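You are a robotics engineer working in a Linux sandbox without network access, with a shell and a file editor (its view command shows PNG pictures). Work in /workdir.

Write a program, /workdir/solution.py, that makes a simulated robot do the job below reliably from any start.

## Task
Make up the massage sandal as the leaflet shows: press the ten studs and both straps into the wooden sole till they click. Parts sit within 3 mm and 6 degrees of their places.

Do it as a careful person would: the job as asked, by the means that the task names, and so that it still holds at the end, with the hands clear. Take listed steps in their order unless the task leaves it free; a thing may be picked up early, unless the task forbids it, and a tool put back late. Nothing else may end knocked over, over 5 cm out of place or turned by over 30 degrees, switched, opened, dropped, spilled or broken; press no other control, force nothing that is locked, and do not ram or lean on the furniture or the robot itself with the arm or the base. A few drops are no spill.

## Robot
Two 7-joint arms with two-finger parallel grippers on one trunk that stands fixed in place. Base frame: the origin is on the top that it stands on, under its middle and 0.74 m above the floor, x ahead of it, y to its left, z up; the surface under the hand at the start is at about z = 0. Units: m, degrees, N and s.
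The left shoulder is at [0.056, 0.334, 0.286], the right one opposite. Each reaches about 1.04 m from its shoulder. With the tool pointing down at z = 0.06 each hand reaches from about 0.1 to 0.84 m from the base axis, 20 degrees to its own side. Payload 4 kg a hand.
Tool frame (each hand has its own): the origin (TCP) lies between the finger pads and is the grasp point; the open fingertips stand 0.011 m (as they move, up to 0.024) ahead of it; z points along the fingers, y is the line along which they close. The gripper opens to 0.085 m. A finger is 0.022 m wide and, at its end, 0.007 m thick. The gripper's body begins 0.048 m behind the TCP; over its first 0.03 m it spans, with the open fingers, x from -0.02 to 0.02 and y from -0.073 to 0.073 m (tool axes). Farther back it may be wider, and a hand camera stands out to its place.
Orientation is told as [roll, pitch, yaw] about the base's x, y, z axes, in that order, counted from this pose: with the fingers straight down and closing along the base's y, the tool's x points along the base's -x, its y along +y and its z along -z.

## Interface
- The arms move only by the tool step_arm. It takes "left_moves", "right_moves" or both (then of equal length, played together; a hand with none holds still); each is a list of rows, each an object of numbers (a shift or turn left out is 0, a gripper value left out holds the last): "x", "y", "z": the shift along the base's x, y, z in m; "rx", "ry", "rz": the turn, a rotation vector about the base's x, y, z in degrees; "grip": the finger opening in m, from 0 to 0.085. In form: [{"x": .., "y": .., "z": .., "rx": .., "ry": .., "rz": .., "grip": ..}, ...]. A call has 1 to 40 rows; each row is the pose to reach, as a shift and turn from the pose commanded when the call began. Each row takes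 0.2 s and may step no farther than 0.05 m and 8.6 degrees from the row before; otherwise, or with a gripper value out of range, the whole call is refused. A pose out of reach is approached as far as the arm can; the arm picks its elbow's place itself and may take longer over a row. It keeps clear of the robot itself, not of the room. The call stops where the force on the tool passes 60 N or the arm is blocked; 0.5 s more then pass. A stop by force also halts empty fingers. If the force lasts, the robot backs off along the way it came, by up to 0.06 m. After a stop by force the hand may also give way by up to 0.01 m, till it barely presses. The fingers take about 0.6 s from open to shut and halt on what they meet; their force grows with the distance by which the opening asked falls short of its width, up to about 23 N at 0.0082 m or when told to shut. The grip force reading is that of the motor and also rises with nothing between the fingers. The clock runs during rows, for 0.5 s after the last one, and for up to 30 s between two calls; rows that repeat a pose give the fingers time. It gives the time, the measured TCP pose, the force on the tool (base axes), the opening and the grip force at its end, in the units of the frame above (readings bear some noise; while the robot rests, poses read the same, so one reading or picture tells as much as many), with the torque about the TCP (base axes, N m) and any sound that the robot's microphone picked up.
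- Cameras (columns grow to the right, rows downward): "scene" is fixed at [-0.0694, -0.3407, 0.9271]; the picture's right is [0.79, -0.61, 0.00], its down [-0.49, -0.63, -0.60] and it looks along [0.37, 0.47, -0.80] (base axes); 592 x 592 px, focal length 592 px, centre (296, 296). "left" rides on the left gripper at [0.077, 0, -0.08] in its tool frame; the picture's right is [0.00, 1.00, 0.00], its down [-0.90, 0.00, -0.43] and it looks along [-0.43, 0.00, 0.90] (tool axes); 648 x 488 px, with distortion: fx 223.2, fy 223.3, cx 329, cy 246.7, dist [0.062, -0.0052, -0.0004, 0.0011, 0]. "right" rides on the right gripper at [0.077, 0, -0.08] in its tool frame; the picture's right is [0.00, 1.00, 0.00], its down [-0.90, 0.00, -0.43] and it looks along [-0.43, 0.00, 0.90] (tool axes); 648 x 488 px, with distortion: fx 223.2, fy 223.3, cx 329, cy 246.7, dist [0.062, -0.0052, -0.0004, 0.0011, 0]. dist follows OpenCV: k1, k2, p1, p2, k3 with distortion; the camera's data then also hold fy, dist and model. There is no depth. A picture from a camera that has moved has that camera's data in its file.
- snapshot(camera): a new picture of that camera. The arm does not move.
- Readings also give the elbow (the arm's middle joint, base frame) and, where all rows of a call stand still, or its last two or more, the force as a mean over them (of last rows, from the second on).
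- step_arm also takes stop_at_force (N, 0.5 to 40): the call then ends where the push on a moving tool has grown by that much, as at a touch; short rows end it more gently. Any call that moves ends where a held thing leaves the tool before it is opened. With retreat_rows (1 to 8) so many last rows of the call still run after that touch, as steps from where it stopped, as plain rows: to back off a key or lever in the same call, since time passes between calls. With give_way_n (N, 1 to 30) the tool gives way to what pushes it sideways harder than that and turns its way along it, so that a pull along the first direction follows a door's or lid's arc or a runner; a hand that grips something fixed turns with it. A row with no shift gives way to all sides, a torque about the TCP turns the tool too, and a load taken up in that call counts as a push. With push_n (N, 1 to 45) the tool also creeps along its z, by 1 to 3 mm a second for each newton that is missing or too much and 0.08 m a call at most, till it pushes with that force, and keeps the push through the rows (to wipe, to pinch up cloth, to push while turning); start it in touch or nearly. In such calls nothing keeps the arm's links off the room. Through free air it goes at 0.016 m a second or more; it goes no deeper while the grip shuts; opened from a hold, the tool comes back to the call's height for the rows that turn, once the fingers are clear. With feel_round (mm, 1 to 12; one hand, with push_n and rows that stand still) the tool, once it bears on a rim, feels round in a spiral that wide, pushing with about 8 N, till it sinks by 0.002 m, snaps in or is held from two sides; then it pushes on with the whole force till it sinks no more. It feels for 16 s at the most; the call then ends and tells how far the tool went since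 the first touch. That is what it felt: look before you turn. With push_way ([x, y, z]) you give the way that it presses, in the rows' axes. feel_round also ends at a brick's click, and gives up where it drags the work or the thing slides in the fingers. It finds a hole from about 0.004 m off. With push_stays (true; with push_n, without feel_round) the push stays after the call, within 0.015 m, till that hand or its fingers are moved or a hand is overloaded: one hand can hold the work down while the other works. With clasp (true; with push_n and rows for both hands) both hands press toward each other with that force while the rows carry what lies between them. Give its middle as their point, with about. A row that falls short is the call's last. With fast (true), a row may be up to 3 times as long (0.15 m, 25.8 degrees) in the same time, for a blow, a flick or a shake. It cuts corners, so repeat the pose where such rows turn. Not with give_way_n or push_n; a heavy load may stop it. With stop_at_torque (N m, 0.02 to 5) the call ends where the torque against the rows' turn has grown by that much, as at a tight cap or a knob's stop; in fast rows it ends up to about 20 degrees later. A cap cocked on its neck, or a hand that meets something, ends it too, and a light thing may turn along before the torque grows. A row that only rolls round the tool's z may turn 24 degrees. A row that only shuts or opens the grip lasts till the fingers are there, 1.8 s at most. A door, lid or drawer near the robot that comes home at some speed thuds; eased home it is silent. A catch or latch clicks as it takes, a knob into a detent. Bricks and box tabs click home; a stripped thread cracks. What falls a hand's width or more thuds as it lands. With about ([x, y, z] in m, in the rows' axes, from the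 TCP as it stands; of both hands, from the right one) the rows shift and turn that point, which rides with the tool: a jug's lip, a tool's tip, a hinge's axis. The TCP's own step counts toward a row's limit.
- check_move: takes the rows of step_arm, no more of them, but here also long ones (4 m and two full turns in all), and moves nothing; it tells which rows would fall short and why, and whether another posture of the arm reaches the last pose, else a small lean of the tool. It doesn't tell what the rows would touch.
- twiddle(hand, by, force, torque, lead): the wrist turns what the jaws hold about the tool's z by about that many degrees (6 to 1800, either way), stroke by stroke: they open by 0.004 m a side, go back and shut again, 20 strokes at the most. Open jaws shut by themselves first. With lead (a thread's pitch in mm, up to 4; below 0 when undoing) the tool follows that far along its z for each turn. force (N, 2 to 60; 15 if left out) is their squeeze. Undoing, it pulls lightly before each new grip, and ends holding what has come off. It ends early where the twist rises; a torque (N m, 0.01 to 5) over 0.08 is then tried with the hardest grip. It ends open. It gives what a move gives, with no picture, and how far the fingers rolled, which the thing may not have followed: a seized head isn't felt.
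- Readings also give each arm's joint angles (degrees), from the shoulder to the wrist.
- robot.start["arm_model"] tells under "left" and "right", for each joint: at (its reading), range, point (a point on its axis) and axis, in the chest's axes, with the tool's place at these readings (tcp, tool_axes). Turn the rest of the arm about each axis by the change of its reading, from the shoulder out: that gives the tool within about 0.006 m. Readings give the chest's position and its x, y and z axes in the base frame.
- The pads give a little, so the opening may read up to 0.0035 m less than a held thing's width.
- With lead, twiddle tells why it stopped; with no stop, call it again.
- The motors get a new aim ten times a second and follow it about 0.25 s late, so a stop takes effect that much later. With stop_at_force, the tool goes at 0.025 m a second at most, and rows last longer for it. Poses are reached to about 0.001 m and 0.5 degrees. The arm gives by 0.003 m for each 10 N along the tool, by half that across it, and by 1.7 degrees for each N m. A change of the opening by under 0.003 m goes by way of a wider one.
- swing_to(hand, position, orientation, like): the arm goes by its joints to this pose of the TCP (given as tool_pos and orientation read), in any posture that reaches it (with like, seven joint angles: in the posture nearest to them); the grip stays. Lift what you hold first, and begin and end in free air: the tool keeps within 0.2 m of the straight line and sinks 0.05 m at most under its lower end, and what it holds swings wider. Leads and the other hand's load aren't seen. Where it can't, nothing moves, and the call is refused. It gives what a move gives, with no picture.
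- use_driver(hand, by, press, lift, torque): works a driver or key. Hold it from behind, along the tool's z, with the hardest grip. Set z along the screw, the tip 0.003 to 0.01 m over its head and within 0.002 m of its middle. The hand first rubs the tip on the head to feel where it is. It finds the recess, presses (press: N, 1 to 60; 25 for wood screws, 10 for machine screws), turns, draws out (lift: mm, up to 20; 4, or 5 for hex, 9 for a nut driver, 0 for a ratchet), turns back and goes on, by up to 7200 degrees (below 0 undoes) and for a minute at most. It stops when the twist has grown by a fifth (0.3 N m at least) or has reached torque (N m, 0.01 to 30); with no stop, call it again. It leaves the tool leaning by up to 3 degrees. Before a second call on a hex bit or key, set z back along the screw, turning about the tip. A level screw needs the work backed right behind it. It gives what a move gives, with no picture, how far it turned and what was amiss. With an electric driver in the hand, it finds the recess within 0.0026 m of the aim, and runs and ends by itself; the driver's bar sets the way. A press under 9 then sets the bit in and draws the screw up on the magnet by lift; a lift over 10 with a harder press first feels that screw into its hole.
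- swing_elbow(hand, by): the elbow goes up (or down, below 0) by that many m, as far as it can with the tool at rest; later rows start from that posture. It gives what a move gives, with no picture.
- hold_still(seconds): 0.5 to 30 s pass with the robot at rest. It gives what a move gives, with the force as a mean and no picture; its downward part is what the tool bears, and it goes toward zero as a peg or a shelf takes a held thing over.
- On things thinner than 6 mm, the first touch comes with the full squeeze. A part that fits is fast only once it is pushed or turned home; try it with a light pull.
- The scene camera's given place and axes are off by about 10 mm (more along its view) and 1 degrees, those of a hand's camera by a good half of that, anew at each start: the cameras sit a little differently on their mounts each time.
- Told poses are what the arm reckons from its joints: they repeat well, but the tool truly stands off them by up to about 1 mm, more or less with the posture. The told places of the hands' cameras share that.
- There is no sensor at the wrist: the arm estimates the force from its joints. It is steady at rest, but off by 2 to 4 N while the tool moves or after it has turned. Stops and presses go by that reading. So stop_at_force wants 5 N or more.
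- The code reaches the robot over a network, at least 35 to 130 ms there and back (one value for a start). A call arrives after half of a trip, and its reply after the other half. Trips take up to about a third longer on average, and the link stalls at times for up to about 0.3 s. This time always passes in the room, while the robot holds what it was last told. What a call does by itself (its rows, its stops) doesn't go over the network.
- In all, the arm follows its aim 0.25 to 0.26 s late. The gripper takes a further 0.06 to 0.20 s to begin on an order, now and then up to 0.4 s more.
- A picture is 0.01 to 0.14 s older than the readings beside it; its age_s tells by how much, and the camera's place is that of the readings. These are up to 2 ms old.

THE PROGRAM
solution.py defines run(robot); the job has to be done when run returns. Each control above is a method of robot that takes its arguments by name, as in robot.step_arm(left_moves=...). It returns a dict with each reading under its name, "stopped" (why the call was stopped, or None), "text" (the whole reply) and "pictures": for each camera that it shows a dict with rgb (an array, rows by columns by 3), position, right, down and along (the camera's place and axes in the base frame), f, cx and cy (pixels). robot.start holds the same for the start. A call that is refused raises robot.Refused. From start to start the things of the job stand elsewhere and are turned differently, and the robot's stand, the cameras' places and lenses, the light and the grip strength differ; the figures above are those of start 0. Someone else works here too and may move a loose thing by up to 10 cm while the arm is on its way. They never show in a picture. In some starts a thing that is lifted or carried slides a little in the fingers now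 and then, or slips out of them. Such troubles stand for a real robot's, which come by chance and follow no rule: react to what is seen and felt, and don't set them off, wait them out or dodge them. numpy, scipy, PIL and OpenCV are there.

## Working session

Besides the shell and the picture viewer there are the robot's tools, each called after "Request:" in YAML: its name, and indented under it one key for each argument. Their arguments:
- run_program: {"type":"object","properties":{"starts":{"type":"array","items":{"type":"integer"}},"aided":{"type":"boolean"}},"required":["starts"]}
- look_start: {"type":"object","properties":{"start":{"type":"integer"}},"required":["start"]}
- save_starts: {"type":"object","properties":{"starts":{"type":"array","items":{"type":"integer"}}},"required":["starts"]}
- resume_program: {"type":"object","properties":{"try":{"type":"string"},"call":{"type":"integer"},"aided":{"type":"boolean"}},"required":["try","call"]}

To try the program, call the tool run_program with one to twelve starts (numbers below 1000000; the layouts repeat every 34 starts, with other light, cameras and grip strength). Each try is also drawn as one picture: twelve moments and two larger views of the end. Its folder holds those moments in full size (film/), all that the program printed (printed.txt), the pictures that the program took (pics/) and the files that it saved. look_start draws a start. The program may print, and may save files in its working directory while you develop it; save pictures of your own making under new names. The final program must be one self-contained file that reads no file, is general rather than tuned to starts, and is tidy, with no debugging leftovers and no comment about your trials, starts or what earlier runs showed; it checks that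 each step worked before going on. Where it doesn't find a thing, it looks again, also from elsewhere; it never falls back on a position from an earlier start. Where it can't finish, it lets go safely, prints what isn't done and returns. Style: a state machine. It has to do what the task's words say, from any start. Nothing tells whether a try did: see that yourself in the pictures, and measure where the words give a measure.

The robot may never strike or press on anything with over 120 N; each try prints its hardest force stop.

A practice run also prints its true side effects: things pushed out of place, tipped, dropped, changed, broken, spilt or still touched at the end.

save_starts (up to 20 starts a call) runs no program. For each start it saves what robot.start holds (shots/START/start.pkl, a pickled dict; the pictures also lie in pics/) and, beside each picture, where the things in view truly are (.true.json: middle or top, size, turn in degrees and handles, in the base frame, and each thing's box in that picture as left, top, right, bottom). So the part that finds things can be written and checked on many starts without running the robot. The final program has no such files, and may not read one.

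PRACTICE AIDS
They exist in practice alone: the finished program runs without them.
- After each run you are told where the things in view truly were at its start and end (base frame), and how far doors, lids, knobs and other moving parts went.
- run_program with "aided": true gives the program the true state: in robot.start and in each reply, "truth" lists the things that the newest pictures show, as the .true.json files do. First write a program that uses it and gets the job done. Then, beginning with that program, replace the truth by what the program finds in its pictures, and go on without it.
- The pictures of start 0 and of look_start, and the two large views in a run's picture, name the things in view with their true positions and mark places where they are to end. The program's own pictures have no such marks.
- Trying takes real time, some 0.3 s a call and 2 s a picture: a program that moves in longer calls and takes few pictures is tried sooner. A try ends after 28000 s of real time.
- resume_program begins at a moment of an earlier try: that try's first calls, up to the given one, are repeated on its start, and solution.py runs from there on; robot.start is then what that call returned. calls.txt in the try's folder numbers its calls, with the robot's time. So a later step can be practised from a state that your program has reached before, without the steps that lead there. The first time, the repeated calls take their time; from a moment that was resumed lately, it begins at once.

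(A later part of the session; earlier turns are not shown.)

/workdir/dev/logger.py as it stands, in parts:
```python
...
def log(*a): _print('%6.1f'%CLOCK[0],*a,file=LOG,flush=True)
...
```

Request:
run_program:
  starts: [182,183,184,185,186,187,188,189,190,191,168,202]

```text
start 182: the program ran to its end; ended at 1288 s after 566 calls; force stops 0; side effects: none; picture: runs/043_start182/film.png
truly, at the start (base frame, m): wooden sole middle [0.318, 0.18, 0.014], turned -90.0 degrees; red massage stud middle [0.229, 0.132, 0.012], turned 38.0 degrees; blue massage stud middle [0.307, 0.573, 0.012], turned -13.0 degrees; blue massage stud middle [0.153, 0.025, 0.012], turned -135.0 degrees; yellow massage stud middle [0.239, 0.235, 0.014], turned 57.0 degrees; yellow massage stud middle [0.19, 0.174, 0.014], turned -97.0 degrees; red massage stud middle [0.426, 0.487, 0.012], turned 78.0 degrees; red massage stud middle [0.311, 0.356, 0.02], turned 23.0 degrees; blue massage stud middle [0.371, -0.213, 0.012], turned 137.0 degrees; yellow massage stud middle [0.438, -0.168, 0.007], turned 85.0 degrees; blue massage stud middle [0.224, 0.194, 0.012], turned -66.0 degrees; black toe strap middle [0.193, -0.121, 0.028], turned 167.0 degrees; sandal leaflet middle [0.593, 0.09, 0.133], turned -95.0 degrees; sandal parts board middle [0.334, -0.082, 0.009], turned -94.0 degrees; upturned shoe middle [0.478, -0.33, 0.08], turned -90.0 degrees; sandal parts board middle [0.323, 0.455, 0.009], turned -90.0 degrees
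truly, at the end (base frame, m): wooden sole middle [0.317, 0.18, 0.014], turned -90.0 degrees; red massage stud middle [0.295, 0.141, 0.03], turned 33.0 degrees; blue massage stud middle [0.304, 0.077, 0.03], turned -56.0 degrees; blue massage stud middle [0.318, 0.111, 0.03], turned -56.0 degrees; yellow massage stud middle [0.338, 0.073, 0.032], turned 77.0 degrees; red massage stud middle [0.337, 0.142, 0.03], turned 127.0 degrees; red massage stud middle [0.316, 0.286, 0.03], turned 0.0 degrees; blue massage stud middle [0.299, 0.251, 0.03], turned 97.0 degrees; yellow massage stud middle [0.312, 0.18, 0.032], turned -44.0 degrees; blue massage stud middle [0.333, 0.252, 0.03], turned 175.0 degrees; brown instep strap middle [0.312, 0.18, 0.053], turned 90.0 degrees; black toe strap middle [0.318, 0.111, 0.046], turned -90.0 degrees; cream tray middle [0.183, 0.935, 0.018], turned -90.0 degrees; sandal parts board middle [0.323, 0.455, 0.009], turned -90.0 degrees
477 CARRY: the right arm did not get through: stopped in row 30 (right hand): the held thing left the tool; the co
600 SET_DOWN: the left arm did not get through: stopped in row 23 (left hand): the held thing left the tool; the c
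853 SET_DOWN: the left arm did not get through: stopped in row 22 (left hand): the held thing left the tool; the c
1288 The sandal is made up.
rss 250 MB cpu 173

start 183: the program ran to its end; ended at 635 s after 316 calls; force stops 0; side effects: none; picture: runs/043_start183/film.png
truly, at the start (base frame, m): wooden sole middle [0.318, 0.18, 0.014], turned -90.0 degrees; red massage stud middle [0.432, 0.074, 0.012], turned -81.0 degrees; blue massage stud middle [0.428, 0.265, 0.012], turned -17.0 degrees; blue massage stud middle [0.494, -0.058, 0.012], turned -161.0 degrees; yellow massage stud middle [0.218, 0.168, 0.014], turned -153.0 degrees; yellow massage stud middle [0.209, -0.072, 0.014], turned 108.0 degrees; red massage stud middle [0.398, 0.337, 0.012], turned 24.0 degrees; red massage stud middle [0.434, 0.159, 0.012], turned 36.0 degrees; blue massage stud middle [0.143, 0.042, 0.012], turned 50.0 degrees; yellow massage stud middle [0.168, -0.087, 0.014], turned -15.0 degrees; brown instep strap middle [0.155, 0.311, 0.035], turned -22.0 degrees; black toe strap middle [0.346, -0.173, 0.036], turned -89.0 degrees; sandal leaflet middle [0.606, 0.246, 0.133], turned -97.0 degrees; sandal parts board middle [0.345, -0.115, 0.009], turned -89.0 degrees; sandal parts board middle [0.323, 0.455, 0.009], turned -90.0 degrees; upturned shoe middle [0.478, -0.33, 0.08], turned -90.0 degrees
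truly, at the end (base frame, m): wooden sole middle [0.318, 0.18, 0.014], turned -90.0 degrees; red massage stud middle [0.338, 0.142, 0.03], turned -7.0 degrees; blue massage stud middle [0.305, 0.078, 0.03], turned -164.0 degrees; yellow massage stud middle [0.313, 0.18, 0.032], turned 144.0 degrees; yellow massage stud middle [0.339, 0.073, 0.032], turned 88.0 degrees; red massage stud middle [0.316, 0.286, 0.03], turned -69.0 degrees; red massage stud middle [0.296, 0.142, 0.03], turned 54.0 degrees; blue massage stud middle [0.333, 0.252, 0.03], turned 7.0 degrees; yellow massage stud middle [0.312, 0.22, 0.032], turned 58.0 degrees; blue massage stud middle [0.299, 0.252, 0.03], turned 6.0 degrees; brown instep strap middle [0.313, 0.18, 0.053], turned 90.0 degrees; black toe strap middle [0.319, 0.111, 0.046], turned -90.0 degrees; sandal parts board middle [0.323, 0.455, 0.009], turned -90.0 degrees
635 The sandal is made up.
rss 217 MB cpu 59

start 184: the program ran to its end; ended at 845 s after 390 calls; force stops 0; side effects: none; picture: runs/043_start184/film.png
truly, at the start (base frame, m): wooden sole middle [0.319, 0.147, 0.014], turned -87.0 degrees; red massage stud middle [0.208, -0.323, 0.012], turned -77.0 degrees; blue massage stud middle [0.209, 0.05, 0.012], turned 179.0 degrees; blue massage stud middle [0.426, -0.154, 0.012], turned -50.0 degrees; yellow massage stud middle [0.222, 0.565, 0.014], turned 180.0 degrees; yellow massage stud middle [0.392, -0.022, 0.014], turned -94.0 degrees; red massage stud middle [0.202, 0.349, 0.012], turned 67.0 degrees; red massage stud middle [0.444, 0.338, 0.012], turned -4.0 degrees; blue massage stud middle [0.164, -0.02, 0.012], turned 25.0 degrees; yellow massage stud middle [0.225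, -0.016, 0.014], turned -24.0 degrees; blue massage stud middle [0.46, 0.405, 0.012], turned -27.0 degrees; brown instep strap middle [0.323, 0.463, 0.043], turned -90.0 degrees; black toe strap middle [0.163, -0.188, 0.028], turned 26.0 degrees; sandal leaflet middle [0.582, 0.117, 0.133], turned -89.0 degrees; sandal parts board middle [0.323, -0.145, 0.009], turned -90.0 degrees; upturned shoe middle [0.478, -0.38, 0.08], turned -90.0 degrees
truly, at the end (base frame, m): wooden sole middle [0.318, 0.147, 0.014], turned -88.0 degrees; red massage stud middle [0.34, 0.11, 0.03], turned -78.0 degrees; blue massage stud middle [0.331, 0.219, 0.03], turned -142.0 degrees; blue massage stud middle [0.308, 0.044, 0.03], turned 18.0 degrees; yellow massage stud middle [0.342, 0.041, 0.032], turned 64.0 degrees; yellow massage stud middle [0.313, 0.147, 0.032], turned 58.0 degrees; red massage stud middle [0.313, 0.253, 0.03], turned 28.0 degrees; red massage stud middle [0.298, 0.108, 0.03], turned -58.0 degrees; blue massage stud middle [0.297, 0.218, 0.03], turned -96.0 degrees; yellow massage stud middle [0.311, 0.187, 0.032], turned 100.0 degrees; brown instep strap middle [0.313, 0.147, 0.053], turned -87.0 degrees; black toe strap middle [0.322, 0.078, 0.046], turned -87.0 degrees; cream tray middle [0.183, 0.885, 0.018], turned -90.0 degrees
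220 APPROACH: the red part is no longer where it was
844 The sandal is made up.
rss 245 MB cpu 82

start 185: the program ran to its end; ended at 1159 s after 601 calls; force stops 0; side effects: none; picture: runs/043_start185/film.png
truly, at the start (base frame, m): wooden sole middle [0.318, 0.18, 0.014], turned -90.0 degrees; red massage stud middle [0.402, 0.202, 0.012], turned 122.0 degrees; blue massage stud middle [0.486, 0.577, 0.012], turned 82.0 degrees; blue massage stud middle [0.406, -0.223, 0.012], turned 155.0 degrees; yellow massage stud middle [0.174, 0.282, 0.014], turned 145.0 degrees; yellow massage stud middle [0.471, -0.158, 0.014], turned -70.0 degrees; red massage stud middle [0.224, 0.606, 0.012], turned -71.0 degrees; red massage stud middle [0.455, 0.461, 0.012], turned 76.0 degrees; blue massage stud middle [0.255, -0.204, 0.012], turned -112.0 degrees; yellow massage stud middle [0.429, -0.093, 0.007], turned 90.0 degrees; blue massage stud middle [0.211, 0.273, 0.012], turned 131.0 degrees; brown instep strap middle [0.129, 0.484, 0.035], turned -137.0 degrees; black toe strap middle [0.155, 0.06, 0.028], turned 119.0 degrees; sandal leaflet middle [0.592, 0.232, 0.133], turned -87.0 degrees; sandal parts board middle [0.323, -0.095, 0.009], turned -90.0 degrees; sandal parts board middle [0.323, 0.455, 0.009], turned -90.0 degrees
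truly, at the end (base frame, m): wooden sole middle [0.317, 0.18, 0.014], turned -90.0 degrees; red massage stud middle [0.316, 0.286, 0.03], turned 122.0 degrees; blue massage stud middle [0.303, 0.078, 0.03], turned -10.0 degrees; yellow massage stud middle [0.312, 0.22, 0.032], turned 87.0 degrees; yellow massage stud middle [0.312, 0.18, 0.032], turned -66.0 degrees; red massage stud middle [0.337, 0.142, 0.03], turned -54.0 degrees; red massage stud middle [0.295, 0.142, 0.03], turned -82.0 degrees; blue massage stud middle [0.299, 0.252, 0.03], turned -178.0 degrees; yellow massage stud middle [0.337, 0.073, 0.032], turned 29.0 degrees; blue massage stud middle [0.333, 0.252, 0.03], turned 64.0 degrees; brown instep strap middle [0.312, 0.18, 0.053], turned 90.0 degrees; black toe strap middle [0.318, 0.111, 0.046], turned 90.0 degrees; cream tray middle [0.183, 0.935, 0.018], turned -90.0 degrees; sandal parts board middle [0.323, 0.455, 0.009], turned -90.0 degrees
166 PICK: the red part is not in the fingers as it should be
1159 The sandal is made up.
rss 251 MB cpu 111

start 186: the program ran to its end; ended at 765 s after 321 calls; force stops 0; side effects: none; picture: runs/043_start186/film.png
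truly, at the start (base frame, m): wooden sole middle [0.309, 0.176, 0.014], turned -90.0 degrees; red massage stud middle [0.418, -0.005, 0.019], turned 140.0 degrees; blue massage stud middle [0.194, 0.405, 0.012], turned -155.0 degrees; blue massage stud middle [0.228, -0.149, 0.02], turned 112.0 degrees; yellow massage stud middle [0.424, 0.52, 0.014], turned 35.0 degrees; yellow massage stud middle [0.526, -0.059, 0.014], turned 96.0 degrees; red massage stud middle [0.295, 0.59, 0.012], turned 69.0 degrees; red massage stud middle [0.209, 0.207, 0.012], turned 157.0 degrees; blue massage stud middle [0.194, -0.137, 0.012], turned 9.0 degrees; yellow massage stud middle [0.399, 0.059, 0.014], turned -98.0 degrees; blue massage stud middle [0.207, 0.338, 0.012], turned -104.0 degrees; brown instep strap middle [0.174, 0.51, 0.018], turned 117.0 degrees; black toe strap middle [0.384, -0.192, 0.028], turned 113.0 degrees; sandal parts board middle [0.323, -0.095, 0.009], turned -90.0 degrees; sandal leaflet middle [0.57, 0.205, 0.133], turned -91.0 degrees; sandal parts board middle [0.323, 0.455, 0.009], turned -90.0 degrees
truly, at the end (base frame, m): wooden sole middle [0.305, 0.174, 0.014], turned -90.0 degrees; red massage stud middle [0.283, 0.136, 0.03], turned 179.0 degrees; blue massage stud middle [0.287, 0.246, 0.03], turned 169.0 degrees; blue massage stud middle [0.29, 0.072, 0.03], turned -53.0 degrees; yellow massage stud middle [0.3, 0.214, 0.032], turned -39.0 degrees; yellow massage stud middle [0.324, 0.067, 0.032], turned -4.0 degrees; red massage stud middle [0.325, 0.136, 0.03], turned -14.0 degrees; red massage stud middle [0.305, 0.28, 0.03], turned -60.0 degrees; yellow massage stud middle [0.3, 0.174, 0.032], turned -162.0 degrees; blue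 massage stud middle [0.321, 0.246, 0.03], turned 151.0 degrees; brown instep strap middle [0.3, 0.174, 0.053], turned -90.0 degrees; black toe strap middle [0.305, 0.105, 0.046], turned 90.0 degrees; sandal parts board middle [0.323, 0.455, 0.009], turned -90.0 degrees
765 The sandal is made up.
rss 216 MB cpu 58

start 187: the program ran to its end; ended at 681 s after 298 calls; force stops 0; side effects: none; picture: runs/043_start187/film.png
truly, at the start (base frame, m): wooden sole middle [0.318, 0.18, 0.014], turned -90.0 degrees; blue massage stud middle [0.479, 0.408, 0.012], turned -77.0 degrees; blue massage stud middle [0.233, 0.244, 0.012], turned 103.0 degrees; yellow massage stud middle [0.222, 0.378, 0.014], turned 32.0 degrees; yellow massage stud middle [0.399, 0.159, 0.014], turned -75.0 degrees; red massage stud middle [0.337, 0.607, 0.012], turned 87.0 degrees; red massage stud middle [0.222, 0.497, 0.012], turned -99.0 degrees; blue massage stud middle [0.423, -0.084, 0.02], turned 63.0 degrees; yellow massage stud middle [0.397, 0.215, 0.014], turned 158.0 degrees; blue massage stud middle [0.439, 0.173, 0.012], turned -7.0 degrees; brown instep strap middle [0.435, 0.29, 0.035], turned -24.0 degrees; black toe strap middle [0.336, -0.224, 0.013], turned 108.0 degrees; sandal parts board middle [0.323, 0.455, 0.009], turned -90.0 degrees; sandal parts board middle [0.323, -0.095, 0.009], turned -102.0 degrees; sandal leaflet middle [0.601, 0.14, 0.133], turned -91.0 degrees; upturned shoe middle [0.478, -0.33, 0.08], turned -90.0 degrees
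truly, at the end (base frame, m): wooden sole middle [0.318, 0.181, 0.014], turned -90.0 degrees; red massage stud middle [0.317, 0.287, 0.03], turned 6.0 degrees; blue massage stud middle [0.304, 0.079, 0.03], turned 36.0 degrees; blue massage stud middle [0.334, 0.253, 0.03], turned 5.0 degrees; yellow massage stud middle [0.313, 0.221, 0.032], turned -59.0 degrees; yellow massage stud middle [0.338, 0.074, 0.032], turned -111.0 degrees; red massage stud middle [0.338, 0.143, 0.03], turned 76.0 degrees; red massage stud middle [0.296, 0.143, 0.03], turned -116.0 degrees; blue massage stud middle [0.3, 0.253, 0.03], turned 110.0 degrees; yellow massage stud middle [0.313, 0.181, 0.032], turned -174.0 degrees; brown instep strap middle [0.313, 0.181, 0.053], turned 89.0 degrees; black toe strap middle [0.319, 0.112, 0.046], turned -90.0 degrees; cream tray middle [0.183, 0.935, 0.018], turned -90.0 degrees; sandal parts board middle [0.323, 0.455, 0.009], turned -90.0 degrees
680 The sandal is made up.
rss 215 MB cpu 60

start 188: the program ran to its end; ended at 1012 s after 461 calls; force stops 0; side effects: none; picture: runs/043_start188/film.png
truly, at the start (base frame, m): wooden sole middle [0.324, 0.196, 0.014], turned -91.0 degrees; red massage stud middle [0.469, -0.158, 0.012], turned 7.0 degrees; blue massage stud middle [0.23, 0.363, 0.02], turned 112.0 degrees; blue massage stud middle [0.192, -0.148, 0.012], turned 151.0 degrees; yellow massage stud middle [0.238, 0.093, 0.014], turned -131.0 degrees; yellow massage stud middle [0.445, -0.054, 0.014], turned 78.0 degrees; red massage stud middle [0.235, 0.258, 0.012], turned 18.0 degrees; blue massage stud middle [0.407, 0.249, 0.012], turned -152.0 degrees; yellow massage stud middle [0.206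, 0.014, 0.014], turned 129.0 degrees; blue massage stud middle [0.196, 0.472, 0.012], turned 53.0 degrees; brown instep strap middle [0.332, 0.639, 0.035], turned 126.0 degrees; black toe strap middle [0.463, -0.219, 0.028], turned 88.0 degrees; sandal parts board middle [0.323, -0.095, 0.009], turned -90.0 degrees; sandal parts board middle [0.323, 0.455, 0.009], turned -90.0 degrees; sandal leaflet middle [0.589, 0.082, 0.133], turned -92.0 degrees; upturned shoe middle [0.478, -0.33, 0.08], turned -90.0 degrees
truly, at the end (base frame, m): wooden sole middle [0.323, 0.197, 0.014], turned -90.0 degrees; red massage stud middle [0.343, 0.159, 0.03], turned -34.0 degrees; blue massage stud middle [0.306, 0.269, 0.03], turned 130.0 degrees; blue massage stud middle [0.34, 0.269, 0.03], turned -140.0 degrees; yellow massage stud middle [0.342, 0.09, 0.032], turned -67.0 degrees; red massage stud middle [0.301, 0.159, 0.03], turned 82.0 degrees; red massage stud middle [0.323, 0.303, 0.03], turned -30.0 degrees; blue massage stud middle [0.308, 0.095, 0.03], turned -86.0 degrees; yellow massage stud middle [0.318, 0.197, 0.032], turned -150.0 degrees; blue massage stud middle [0.324, 0.128, 0.03], turned 86.0 degrees; brown instep strap middle [0.318, 0.197, 0.053], turned 90.0 degrees; black toe strap middle [0.324, 0.128, 0.046], turned 90.0 degrees; cream tray middle [0.183, 0.935, 0.018], turned -90.0 degrees; sandal parts board middle [0.323, 0.455, 0.009], turned -90.0 degrees
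448 APPROACH: the yellow part is no longer where it was
1012 The sandal is made up.
rss 248 MB cpu 121

start 189: the program ran to its end; ended at 655 s after 299 calls; force stops 0; side effects: none; picture: runs/043_start189/film.png
truly, at the start (base frame, m): wooden sole middle [0.33, 0.171, 0.014], turned -93.0 degrees; red massage stud middle [0.19, 0.105, 0.012], turned 61.0 degrees; blue massage stud middle [0.206, 0.442, 0.012], turned -150.0 degrees; blue massage stud middle [0.203, -0.112, 0.012], turned 175.0 degrees; yellow massage stud middle [0.426, 0.356, 0.014], turned -10.0 degrees; yellow massage stud middle [0.422, 0.15, 0.014], turned -150.0 degrees; red massage stud middle [0.18, 0.6, 0.012], turned -63.0 degrees; red massage stud middle [0.168, 0.462, 0.012], turned -169.0 degrees; blue massage stud middle [0.443, -0.088, 0.012], turned -15.0 degrees; yellow massage stud middle [0.201, -0.05, 0.014], turned -80.0 degrees; blue massage stud middle [0.215, 0.24, 0.012], turned 29.0 degrees; brown instep strap middle [0.494, 0.424, 0.035], turned 160.0 degrees; black toe strap middle [0.374, -0.22, 0.028], turned 98.0 degrees; sandal parts board middle [0.323, -0.095, 0.009], turned -90.0 degrees; sandal parts board middle [0.323, 0.455, 0.009], turned -90.0 degrees; sandal leaflet middle [0.605, 0.145, 0.133], turned -90.0 degrees
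truly, at the end (base frame, m): wooden sole middle [0.331, 0.171, 0.014], turned -93.0 degrees; red massage stud middle [0.307, 0.134, 0.03], turned 53.0 degrees; blue massage stud middle [0.316, 0.244, 0.03], turned -169.0 degrees; yellow massage stud middle [0.326, 0.171, 0.032], turned -46.0 degrees; yellow massage stud middle [0.346, 0.063, 0.032], turned -151.0 degrees; red massage stud middle [0.349, 0.132, 0.03], turned -67.0 degrees; red massage stud middle [0.334, 0.277, 0.03], turned 169.0 degrees; blue massage stud middle [0.312, 0.07, 0.03], turned 37.0 degrees; yellow massage stud middle [0.327, 0.211, 0.032], turned -6.0 degrees; blue massage stud middle [0.35, 0.242, 0.03], turned -33.0 degrees; brown instep strap middle [0.326, 0.171, 0.053], turned -93.0 degrees; black toe strap middle [0.329, 0.102, 0.046], turned -92.0 degrees; cream tray middle [0.183, 0.935, 0.018], turned -90.0 degrees; sandal parts board middle [0.323, 0.455, 0.009], turned -90.0 degrees
655 The sandal is made up.
rss 214 MB cpu 50

start 190: the program ran to its end; ended at 882 s after 396 calls; force stops 0; side effects: none; picture: runs/043_start190/film.png
truly, at the start (base frame, m): wooden sole middle [0.318, 0.18, 0.014], turned -90.0 degrees; red massage stud middle [0.448, -0.058, 0.012], turned 94.0 degrees; blue massage stud middle [0.391, 0.272, 0.012], turned -1.0 degrees; blue massage stud middle [0.191, -0.124, 0.012], turned 161.0 degrees; yellow massage stud middle [0.453, 0.332, 0.014], turned 130.0 degrees; yellow massage stud middle [0.455, 0.153, 0.014], turned 23.0 degrees; red massage stud middle [0.43, 0.291, 0.012], turned -179.0 degrees; red massage stud middle [0.401, 0.234, 0.012], turned 163.0 degrees; blue massage stud middle [0.312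, -0.237, 0.012], turned 128.0 degrees; yellow massage stud middle [0.236, 0.009, 0.014], turned -171.0 degrees; blue massage stud middle [0.233, 0.196, 0.012], turned 162.0 degrees; brown instep strap middle [0.203, 0.31, 0.035], turned -136.0 degrees; black toe strap middle [0.323, -0.153, 0.036], turned -90.0 degrees; sandal parts board middle [0.323, -0.095, 0.009], turned -90.0 degrees; upturned shoe middle [0.478, -0.33, 0.08], turned -90.0 degrees; sandal leaflet middle [0.609, 0.145, 0.133], turned -86.0 degrees
truly, at the end (base frame, m): wooden sole middle [0.317, 0.179, 0.014], turned -90.0 degrees; red massage stud middle [0.337, 0.141, 0.03], turned 152.0 degrees; blue massage stud middle [0.304, 0.077, 0.03], turned 76.0 degrees; blue massage stud middle [0.332, 0.251, 0.03], turned -135.0 degrees; yellow massage stud middle [0.312, 0.219, 0.032], turned -1.0 degrees; yellow massage stud middle [0.312, 0.179, 0.032], turned 56.0 degrees; red massage stud middle [0.295, 0.14, 0.03], turned 160.0 degrees; red massage stud middle [0.315, 0.285, 0.03], turned -163.0 degrees; yellow massage stud middle [0.338, 0.072, 0.032], turned -152.0 degrees; blue massage stud middle [0.298, 0.251, 0.03], turned 174.0 degrees; brown instep strap middle [0.312, 0.179, 0.053], turned -90.0 degrees; black toe strap middle [0.318, 0.11, 0.046], turned -90.0 degrees; sandal parts board middle [0.354, 0.495, 0.009], turned -86.0 degrees
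455 PICK: the yellow part is not in the fingers as it should be
881 The sandal is made up.
rss 245 MB cpu 95

start 191: the program ran to its end; ended at 661 s after 297 calls; force stops 0; side effects: none; picture: runs/043_start191/film.png
truly, at the start (base frame, m): wooden sole middle [0.306, 0.193, 0.014], turned -87.0 degrees; red massage stud middle [0.21, -0.063, 0.012], turned -42.0 degrees; blue massage stud middle [0.205, 0.493, 0.012], turned -33.0 degrees; blue massage stud middle [0.135, -0.051, 0.012], turned -126.0 degrees; yellow massage stud middle [0.223, -0.102, 0.014], turned -117.0 degrees; red massage stud middle [0.138, 0.206, 0.012], turned 17.0 degrees; red massage stud middle [0.497, 0.435, 0.012], turned -32.0 degrees; blue massage stud middle [0.196, 0.072, 0.012], turned -167.0 degrees; yellow massage stud middle [0.424, 0.167, 0.014], turned 12.0 degrees; blue massage stud middle [0.175, 0.265, 0.012], turned 149.0 degrees; brown instep strap middle [0.419, 0.538, 0.035], turned 30.0 degrees; sandal leaflet middle [0.598, 0.138, 0.133], turned -83.0 degrees; upturned shoe middle [0.478, -0.33, 0.08], turned -90.0 degrees; sandal parts board middle [0.355, -0.08, 0.009], turned -86.0 degrees; sandal parts board middle [0.323, 0.455, 0.009], turned -90.0 degrees
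truly, at the end (base frame, m): wooden sole middle [0.306, 0.192, 0.014], turned -88.0 degrees; red massage stud middle [0.285, 0.154, 0.03], turned -46.0 degrees; blue massage stud middle [0.286, 0.264, 0.03], turned -27.0 degrees; blue massage stud middle [0.295, 0.09, 0.03], turned -13.0 degrees; yellow massage stud middle [0.301, 0.192, 0.032], turned 121.0 degrees; red massage stud middle [0.301, 0.298, 0.03], turned 23.0 degrees; red massage stud middle [0.327, 0.155, 0.03], turned -104.0 degrees; blue massage stud middle [0.309, 0.123, 0.03], turned 128.0 degrees; yellow massage stud middle [0.329, 0.086, 0.032], turned 51.0 degrees; blue massage stud middle [0.32, 0.265, 0.03], turned 89.0 degrees; brown instep strap middle [0.301, 0.192, 0.053], turned 91.0 degrees; black toe strap middle [0.309, 0.123, 0.046], turned 92.0 degrees; cream tray middle [0.183, 0.935, 0.018], turned -90.0 degrees; sandal parts board middle [0.323, 0.455, 0.009], turned -90.0 degrees
661 The sandal is made up.
rss 214 MB cpu 52

start 168: the program ran to its end; ended at 677 s after 298 calls; force stops 0; side effects: none; picture: runs/043_start168/film.png
truly, at the start (base frame, m): wooden sole middle [0.249, 0.12, 0.014], turned -85.0 degrees; red massage stud middle [0.154, 0.037, 0.012], turned -78.0 degrees; blue massage stud middle [0.16, 0.333, 0.012], turned 150.0 degrees; blue massage stud middle [0.318, -0.232, 0.02], turned -13.0 degrees; yellow massage stud middle [0.395, 0.14, 0.014], turned -167.0 degrees; yellow massage stud middle [0.15, 0.133, 0.014], turned 147.0 degrees; red massage stud middle [0.155, 0.273, 0.012], turned -157.0 degrees; red massage stud middle [0.372, 0.262, 0.012], turned 63.0 degrees; blue massage stud middle [0.156, 0.173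, 0.012], turned 21.0 degrees; yellow massage stud middle [0.374, 0.034, 0.014], turned -169.0 degrees; blue massage stud middle [0.387, 0.08, 0.012], turned -41.0 degrees; brown instep strap middle [0.353, 0.559, 0.035], turned 90.0 degrees; black toe strap middle [0.133, -0.111, 0.028], turned 30.0 degrees; sandal leaflet middle [0.552, 0.087, 0.133], turned -86.0 degrees; sandal parts board middle [0.277, -0.173, 0.009], turned -92.0 degrees; upturned shoe middle [0.428, -0.38, 0.08], turned -90.0 degrees
truly, at the end (base frame, m): wooden sole middle [0.25, 0.119, 0.014], turned -86.0 degrees; red massage stud middle [0.231, 0.08, 0.03], turned 49.0 degrees; blue massage stud middle [0.261, 0.192, 0.03], turned 98.0 degrees; yellow massage stud middle [0.278, 0.014, 0.032], turned -109.0 degrees; yellow massage stud middle [0.242, 0.159, 0.032], turned -88.0 degrees; red massage stud middle [0.241, 0.225, 0.03], turned -149.0 degrees; red massage stud middle [0.273, 0.083, 0.03], turned 105.0 degrees; blue massage stud middle [0.227, 0.19, 0.03], turned -179.0 degrees; yellow massage stud middle [0.245, 0.119, 0.032], turned -85.0 degrees; blue massage stud middle [0.244, 0.017, 0.03], turned 173.0 degrees; brown instep strap middle [0.245, 0.119, 0.053], turned 95.0 degrees; black toe strap middle [0.256, 0.051, 0.046], turned -86.0 degrees
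676 The sandal is made up.
rss 215 MB cpu 59

start 202: the program ran to its end; ended at 696 s after 311 calls; force stops 0; side effects: none; picture: runs/043_start202/film.png
truly, at the start (base frame, m): wooden sole middle [0.25, 0.12, 0.014], turned -85.0 degrees; red massage stud middle [0.154, 0.037, 0.012], turned -78.0 degrees; blue massage stud middle [0.161, 0.333, 0.012], turned 150.0 degrees; blue massage stud middle [0.318, -0.233, 0.02], turned -13.0 degrees; yellow massage stud middle [0.395, 0.14, 0.014], turned -167.0 degrees; yellow massage stud middle [0.15, 0.133, 0.014], turned 147.0 degrees; red massage stud middle [0.155, 0.273, 0.012], turned -157.0 degrees; red massage stud middle [0.373, 0.262, 0.012], turned 63.0 degrees; blue massage stud middle [0.156, 0.173, 0.012], turned 21.0 degrees; yellow massage stud middle [0.374, 0.034, 0.014], turned -169.0 degrees; blue massage stud middle [0.387, 0.08, 0.012], turned -41.0 degrees; brown instep strap middle [0.353, 0.559, 0.035], turned 90.0 degrees; black toe strap middle [0.133, -0.111, 0.028], turned 30.0 degrees; sandal leaflet middle [0.552, 0.086, 0.133], turned -86.0 degrees; upturned shoe middle [0.428, -0.38, 0.08], turned -90.0 degrees; sandal parts board middle [0.277, -0.173, 0.009], turned -92.0 degrees
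truly, at the end (base frame, m): wooden sole middle [0.251, 0.119, 0.014], turned -85.0 degrees; red massage stud middle [0.232, 0.079, 0.03], turned 45.0 degrees; blue massage stud middle [0.26, 0.192, 0.03], turned 93.0 degrees; yellow massage stud middle [0.28, 0.014, 0.032], turned -108.0 degrees; yellow massage stud middle [0.242, 0.158, 0.032], turned -79.0 degrees; red massage stud middle [0.24, 0.224, 0.03], turned -140.0 degrees; red massage stud middle [0.274, 0.083, 0.03], turned 93.0 degrees; blue massage stud middle [0.226, 0.189, 0.03], turned 177.0 degrees; yellow massage stud middle [0.246, 0.118, 0.032], turned -75.0 degrees; blue massage stud middle [0.245, 0.016, 0.03], turned 171.0 degrees; brown instep strap middle [0.246, 0.118, 0.053], turned 95.0 degrees; black toe strap middle [0.257, 0.05, 0.046], turned -85.0 degrees
696 The sandal is made up.
rss 214 MB cpu 60
```

```bash
cd /workdir; sed -i "s/F>9 and/F>13 and/" dev/dig.py; python dev/dig.py 043 | grep -v "held max"; grep "changed area" runs/043*/log.txt; for d in runs/043*; do echo -n "$(grep -c 'heard: snap' $d/log.txt)/$(grep -c 'heard.*pop' $d/log.txt) "; done
```

```text
--- 043_start168
   red:l30 red:r0 red:l0 blu:l30 blu:r0 blu:r0 blu:l0 yel:r0 yel:r0 yel:l0 bla:l0 bro:l0
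--- 043_start182
  477.4 carry #208 F [1.4, -0.7, -0.4] stopped in row 30 (right hand): the held thing left the tool
  477.4 !!! CARRY: the right arm did not get through: stopped in row 30 (right hand): the held thing left the tool; the commanded pose is now the measur
  600.6 set_down #248 F [0.4, -0.5, -2.1] stopped in row 23 (left hand): the held thing left the tool
  600.6 !!! SET_DOWN: the left arm did not get through: stopped in row 23 (left hand): the held thing left the tool; the commanded pose is now the measu
  853.6 set_down #348 F [1.0, -1.1, -3.6] stopped in row 22 (left hand): the held thing left the tool
  853.6 !!! SET_DOWN: the left arm did not get through: stopped in row 22 (left hand): the held thing left the tool; the commanded pose is now the measu
   red:l15 red:r0 red:l0 blu:r0 blu:r0 blu:r0 blu:l0 yel:r0 yel/t90:l90(w25,c45)> yel/t90:l90(w14,c28)> yel:r0 yel/t90:l43(w14,c12)> yel/t90:l43(w14,c12)> yel:l0 yel/t90:l90(w14,c27)> yel/t90:l43(w14,c12)> yel:l0 bla:l0 bro:l30
--- 043_start183
   red:l0 red:l0 red:l0 blu:l0 blu:l0 blu:l0 blu:r0 yel:l0 yel:r0 yel:r0 bla:r0 bro:l40(w5,c15)> bro/t43:l0
--- 043_start184
  220.1 !!! APPROACH: the red part is no longer where it was
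  779.9 felt [-0.0029, -0.0003, -0.0108]
   red:l30 red:l0 red:r30 red/t180:l135(w20,c36)> red/t90:l43(w20,c12)> red:l0 blu:l0 blu:l0 blu:l0 blu:r0 yel:r0 yel:r0 yel:l0 bla:l0 bro:l0
--- 043_start185
  166.8 !!! PICK: the red part is not in the fingers as it should be
   red:l0 red:l0 red/t90:l90(w20,c27)> red:l0 red/t90:l43(w20,c13)> red:l0 blu:r0 blu:r15 blu/t180:l135(w16,c32)> blu/t90:l43(w16,c13)> blu/t180:l135(w16,c32)> blu/t90:l43(w16,c12)> blu:l0 blu:l0 yel:l30 yel/t90:r90(w14,c28)> yel:r0 yel/t90:r43(w14,c12)> yel:r0 bla:l0 bro:l30
--- 043_start186
  234.8 felt [-0.0028, -0.0011, -0.0008]
   red:r0 red:r0 red:l0 blu:l30 blu:l30 blu:l0 blu:l0 yel:l0 yel:l0 yel:r15 bla:r0 bro/t90:l45(w8,c14)> bro/t32:l0
--- 043_start187
   red:l15 red:l15 red:l0 blu:r0 blu:r0 blu:l0 blu:l0 yel:l30 yel:l0 yel:l0 bla/t90:l71(w5,c21)> bla/t42:l0 bro:l0
--- 043_start188
  448.0 !!! APPROACH: the yellow part is no longer where it was
  799.2 route l [204.2, 28.7, 99.4] -> [-60.3, 149.2, 199.4] NONE cpu 0.7
   red:l15 red:l15 red:r0 blu:l0 blu:l30 blu:l15 blu:l0 yel:l0 yel:l0 yel/t90:l70(w14,c29)> yel/t90:l43(w14,c12)> yel:l0 yel:r0 bla:r48(w5,c26)> bla/t90:l110(w8,c28)> bla/t90:l69(w5,c18)> bla/t42:l0 bro:l0
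--- 043_start189
   red:l30 red:r0 red:l0 blu:r0 blu:l0 blu:l15 blu:r0 yel:l0 yel:l0 yel:l0 bla:l30 bro:l0
--- 043_start190
  455.3 !!! PICK: the yellow part is not in the fingers as it should be
   red:l0 red:l0 red:r0 blu:l0 blu:r0 blu:l0 blu:l0 yel:l0 yel/t90:l70(w14,c29)> yel/t90:l43(w14,c12)> yel:l0 yel:l0 yel:l0 bla:r0 bro:l30
--- 043_start191
   red:l30 red:r0 red:l0 blu:l30 blu:l15 blu:r0 blu:r0 yel:l0 yel:l30 yel:l0 bla:l15 bro:l0
--- 043_start202
   red:l30 red:r0 red:l0 blu:l30 blu:r0 blu:r0 blu:l0 yel:r0 yel:r0 yel:l0 bla:l0 bro:l0
runs/043_start168/log.txt: 362.2    changed area 20
runs/043_start183/log.txt: 509.3    changed area 0
runs/043_start184/log.txt: 815.2    changed area 0
runs/043_start190/log.txt: 789.6    changed area 0
runs/043_start202/log.txt: 386.0    changed area 8
12/0 12/0 12/0 12/0 12/0 12/0 12/0 12/0 12/0 12/0 12/0 12/0 
```

```bash
cd /workdir; grep "boards" runs/043_start190/log.txt | cut -c1-90; cat > dev/sum.sh <<'E'
#!/bin/bash
python dev/dig.py $1 | grep -v "held max" | grep -v "stopped in row [0-9]* (.* hand): the held thing left the tool$" | cut -c1-330; grep "changed area" runs/$1*/log.txt | awk '{printf "%s ",$NF}'; echo; for d in runs/$1*; do echo -n "$(grep -c 'heard: snap' $d/log.txt)/$(grep -c 'heard.*pop' $d/log.txt) "; done
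E
chmod +x dev/sum.sh
```

```text
 126.1    boards [[323.4, -94.4, 9.0], [354.3, 494.3, 9.0]] tall [([587.3, 141.6, 133.0], 
 518.5    boards [[324.0, -94.9, 9.0], [354.3, 494.2, 9.0]] tall [([587.6, 141.8, 133.0], 
```

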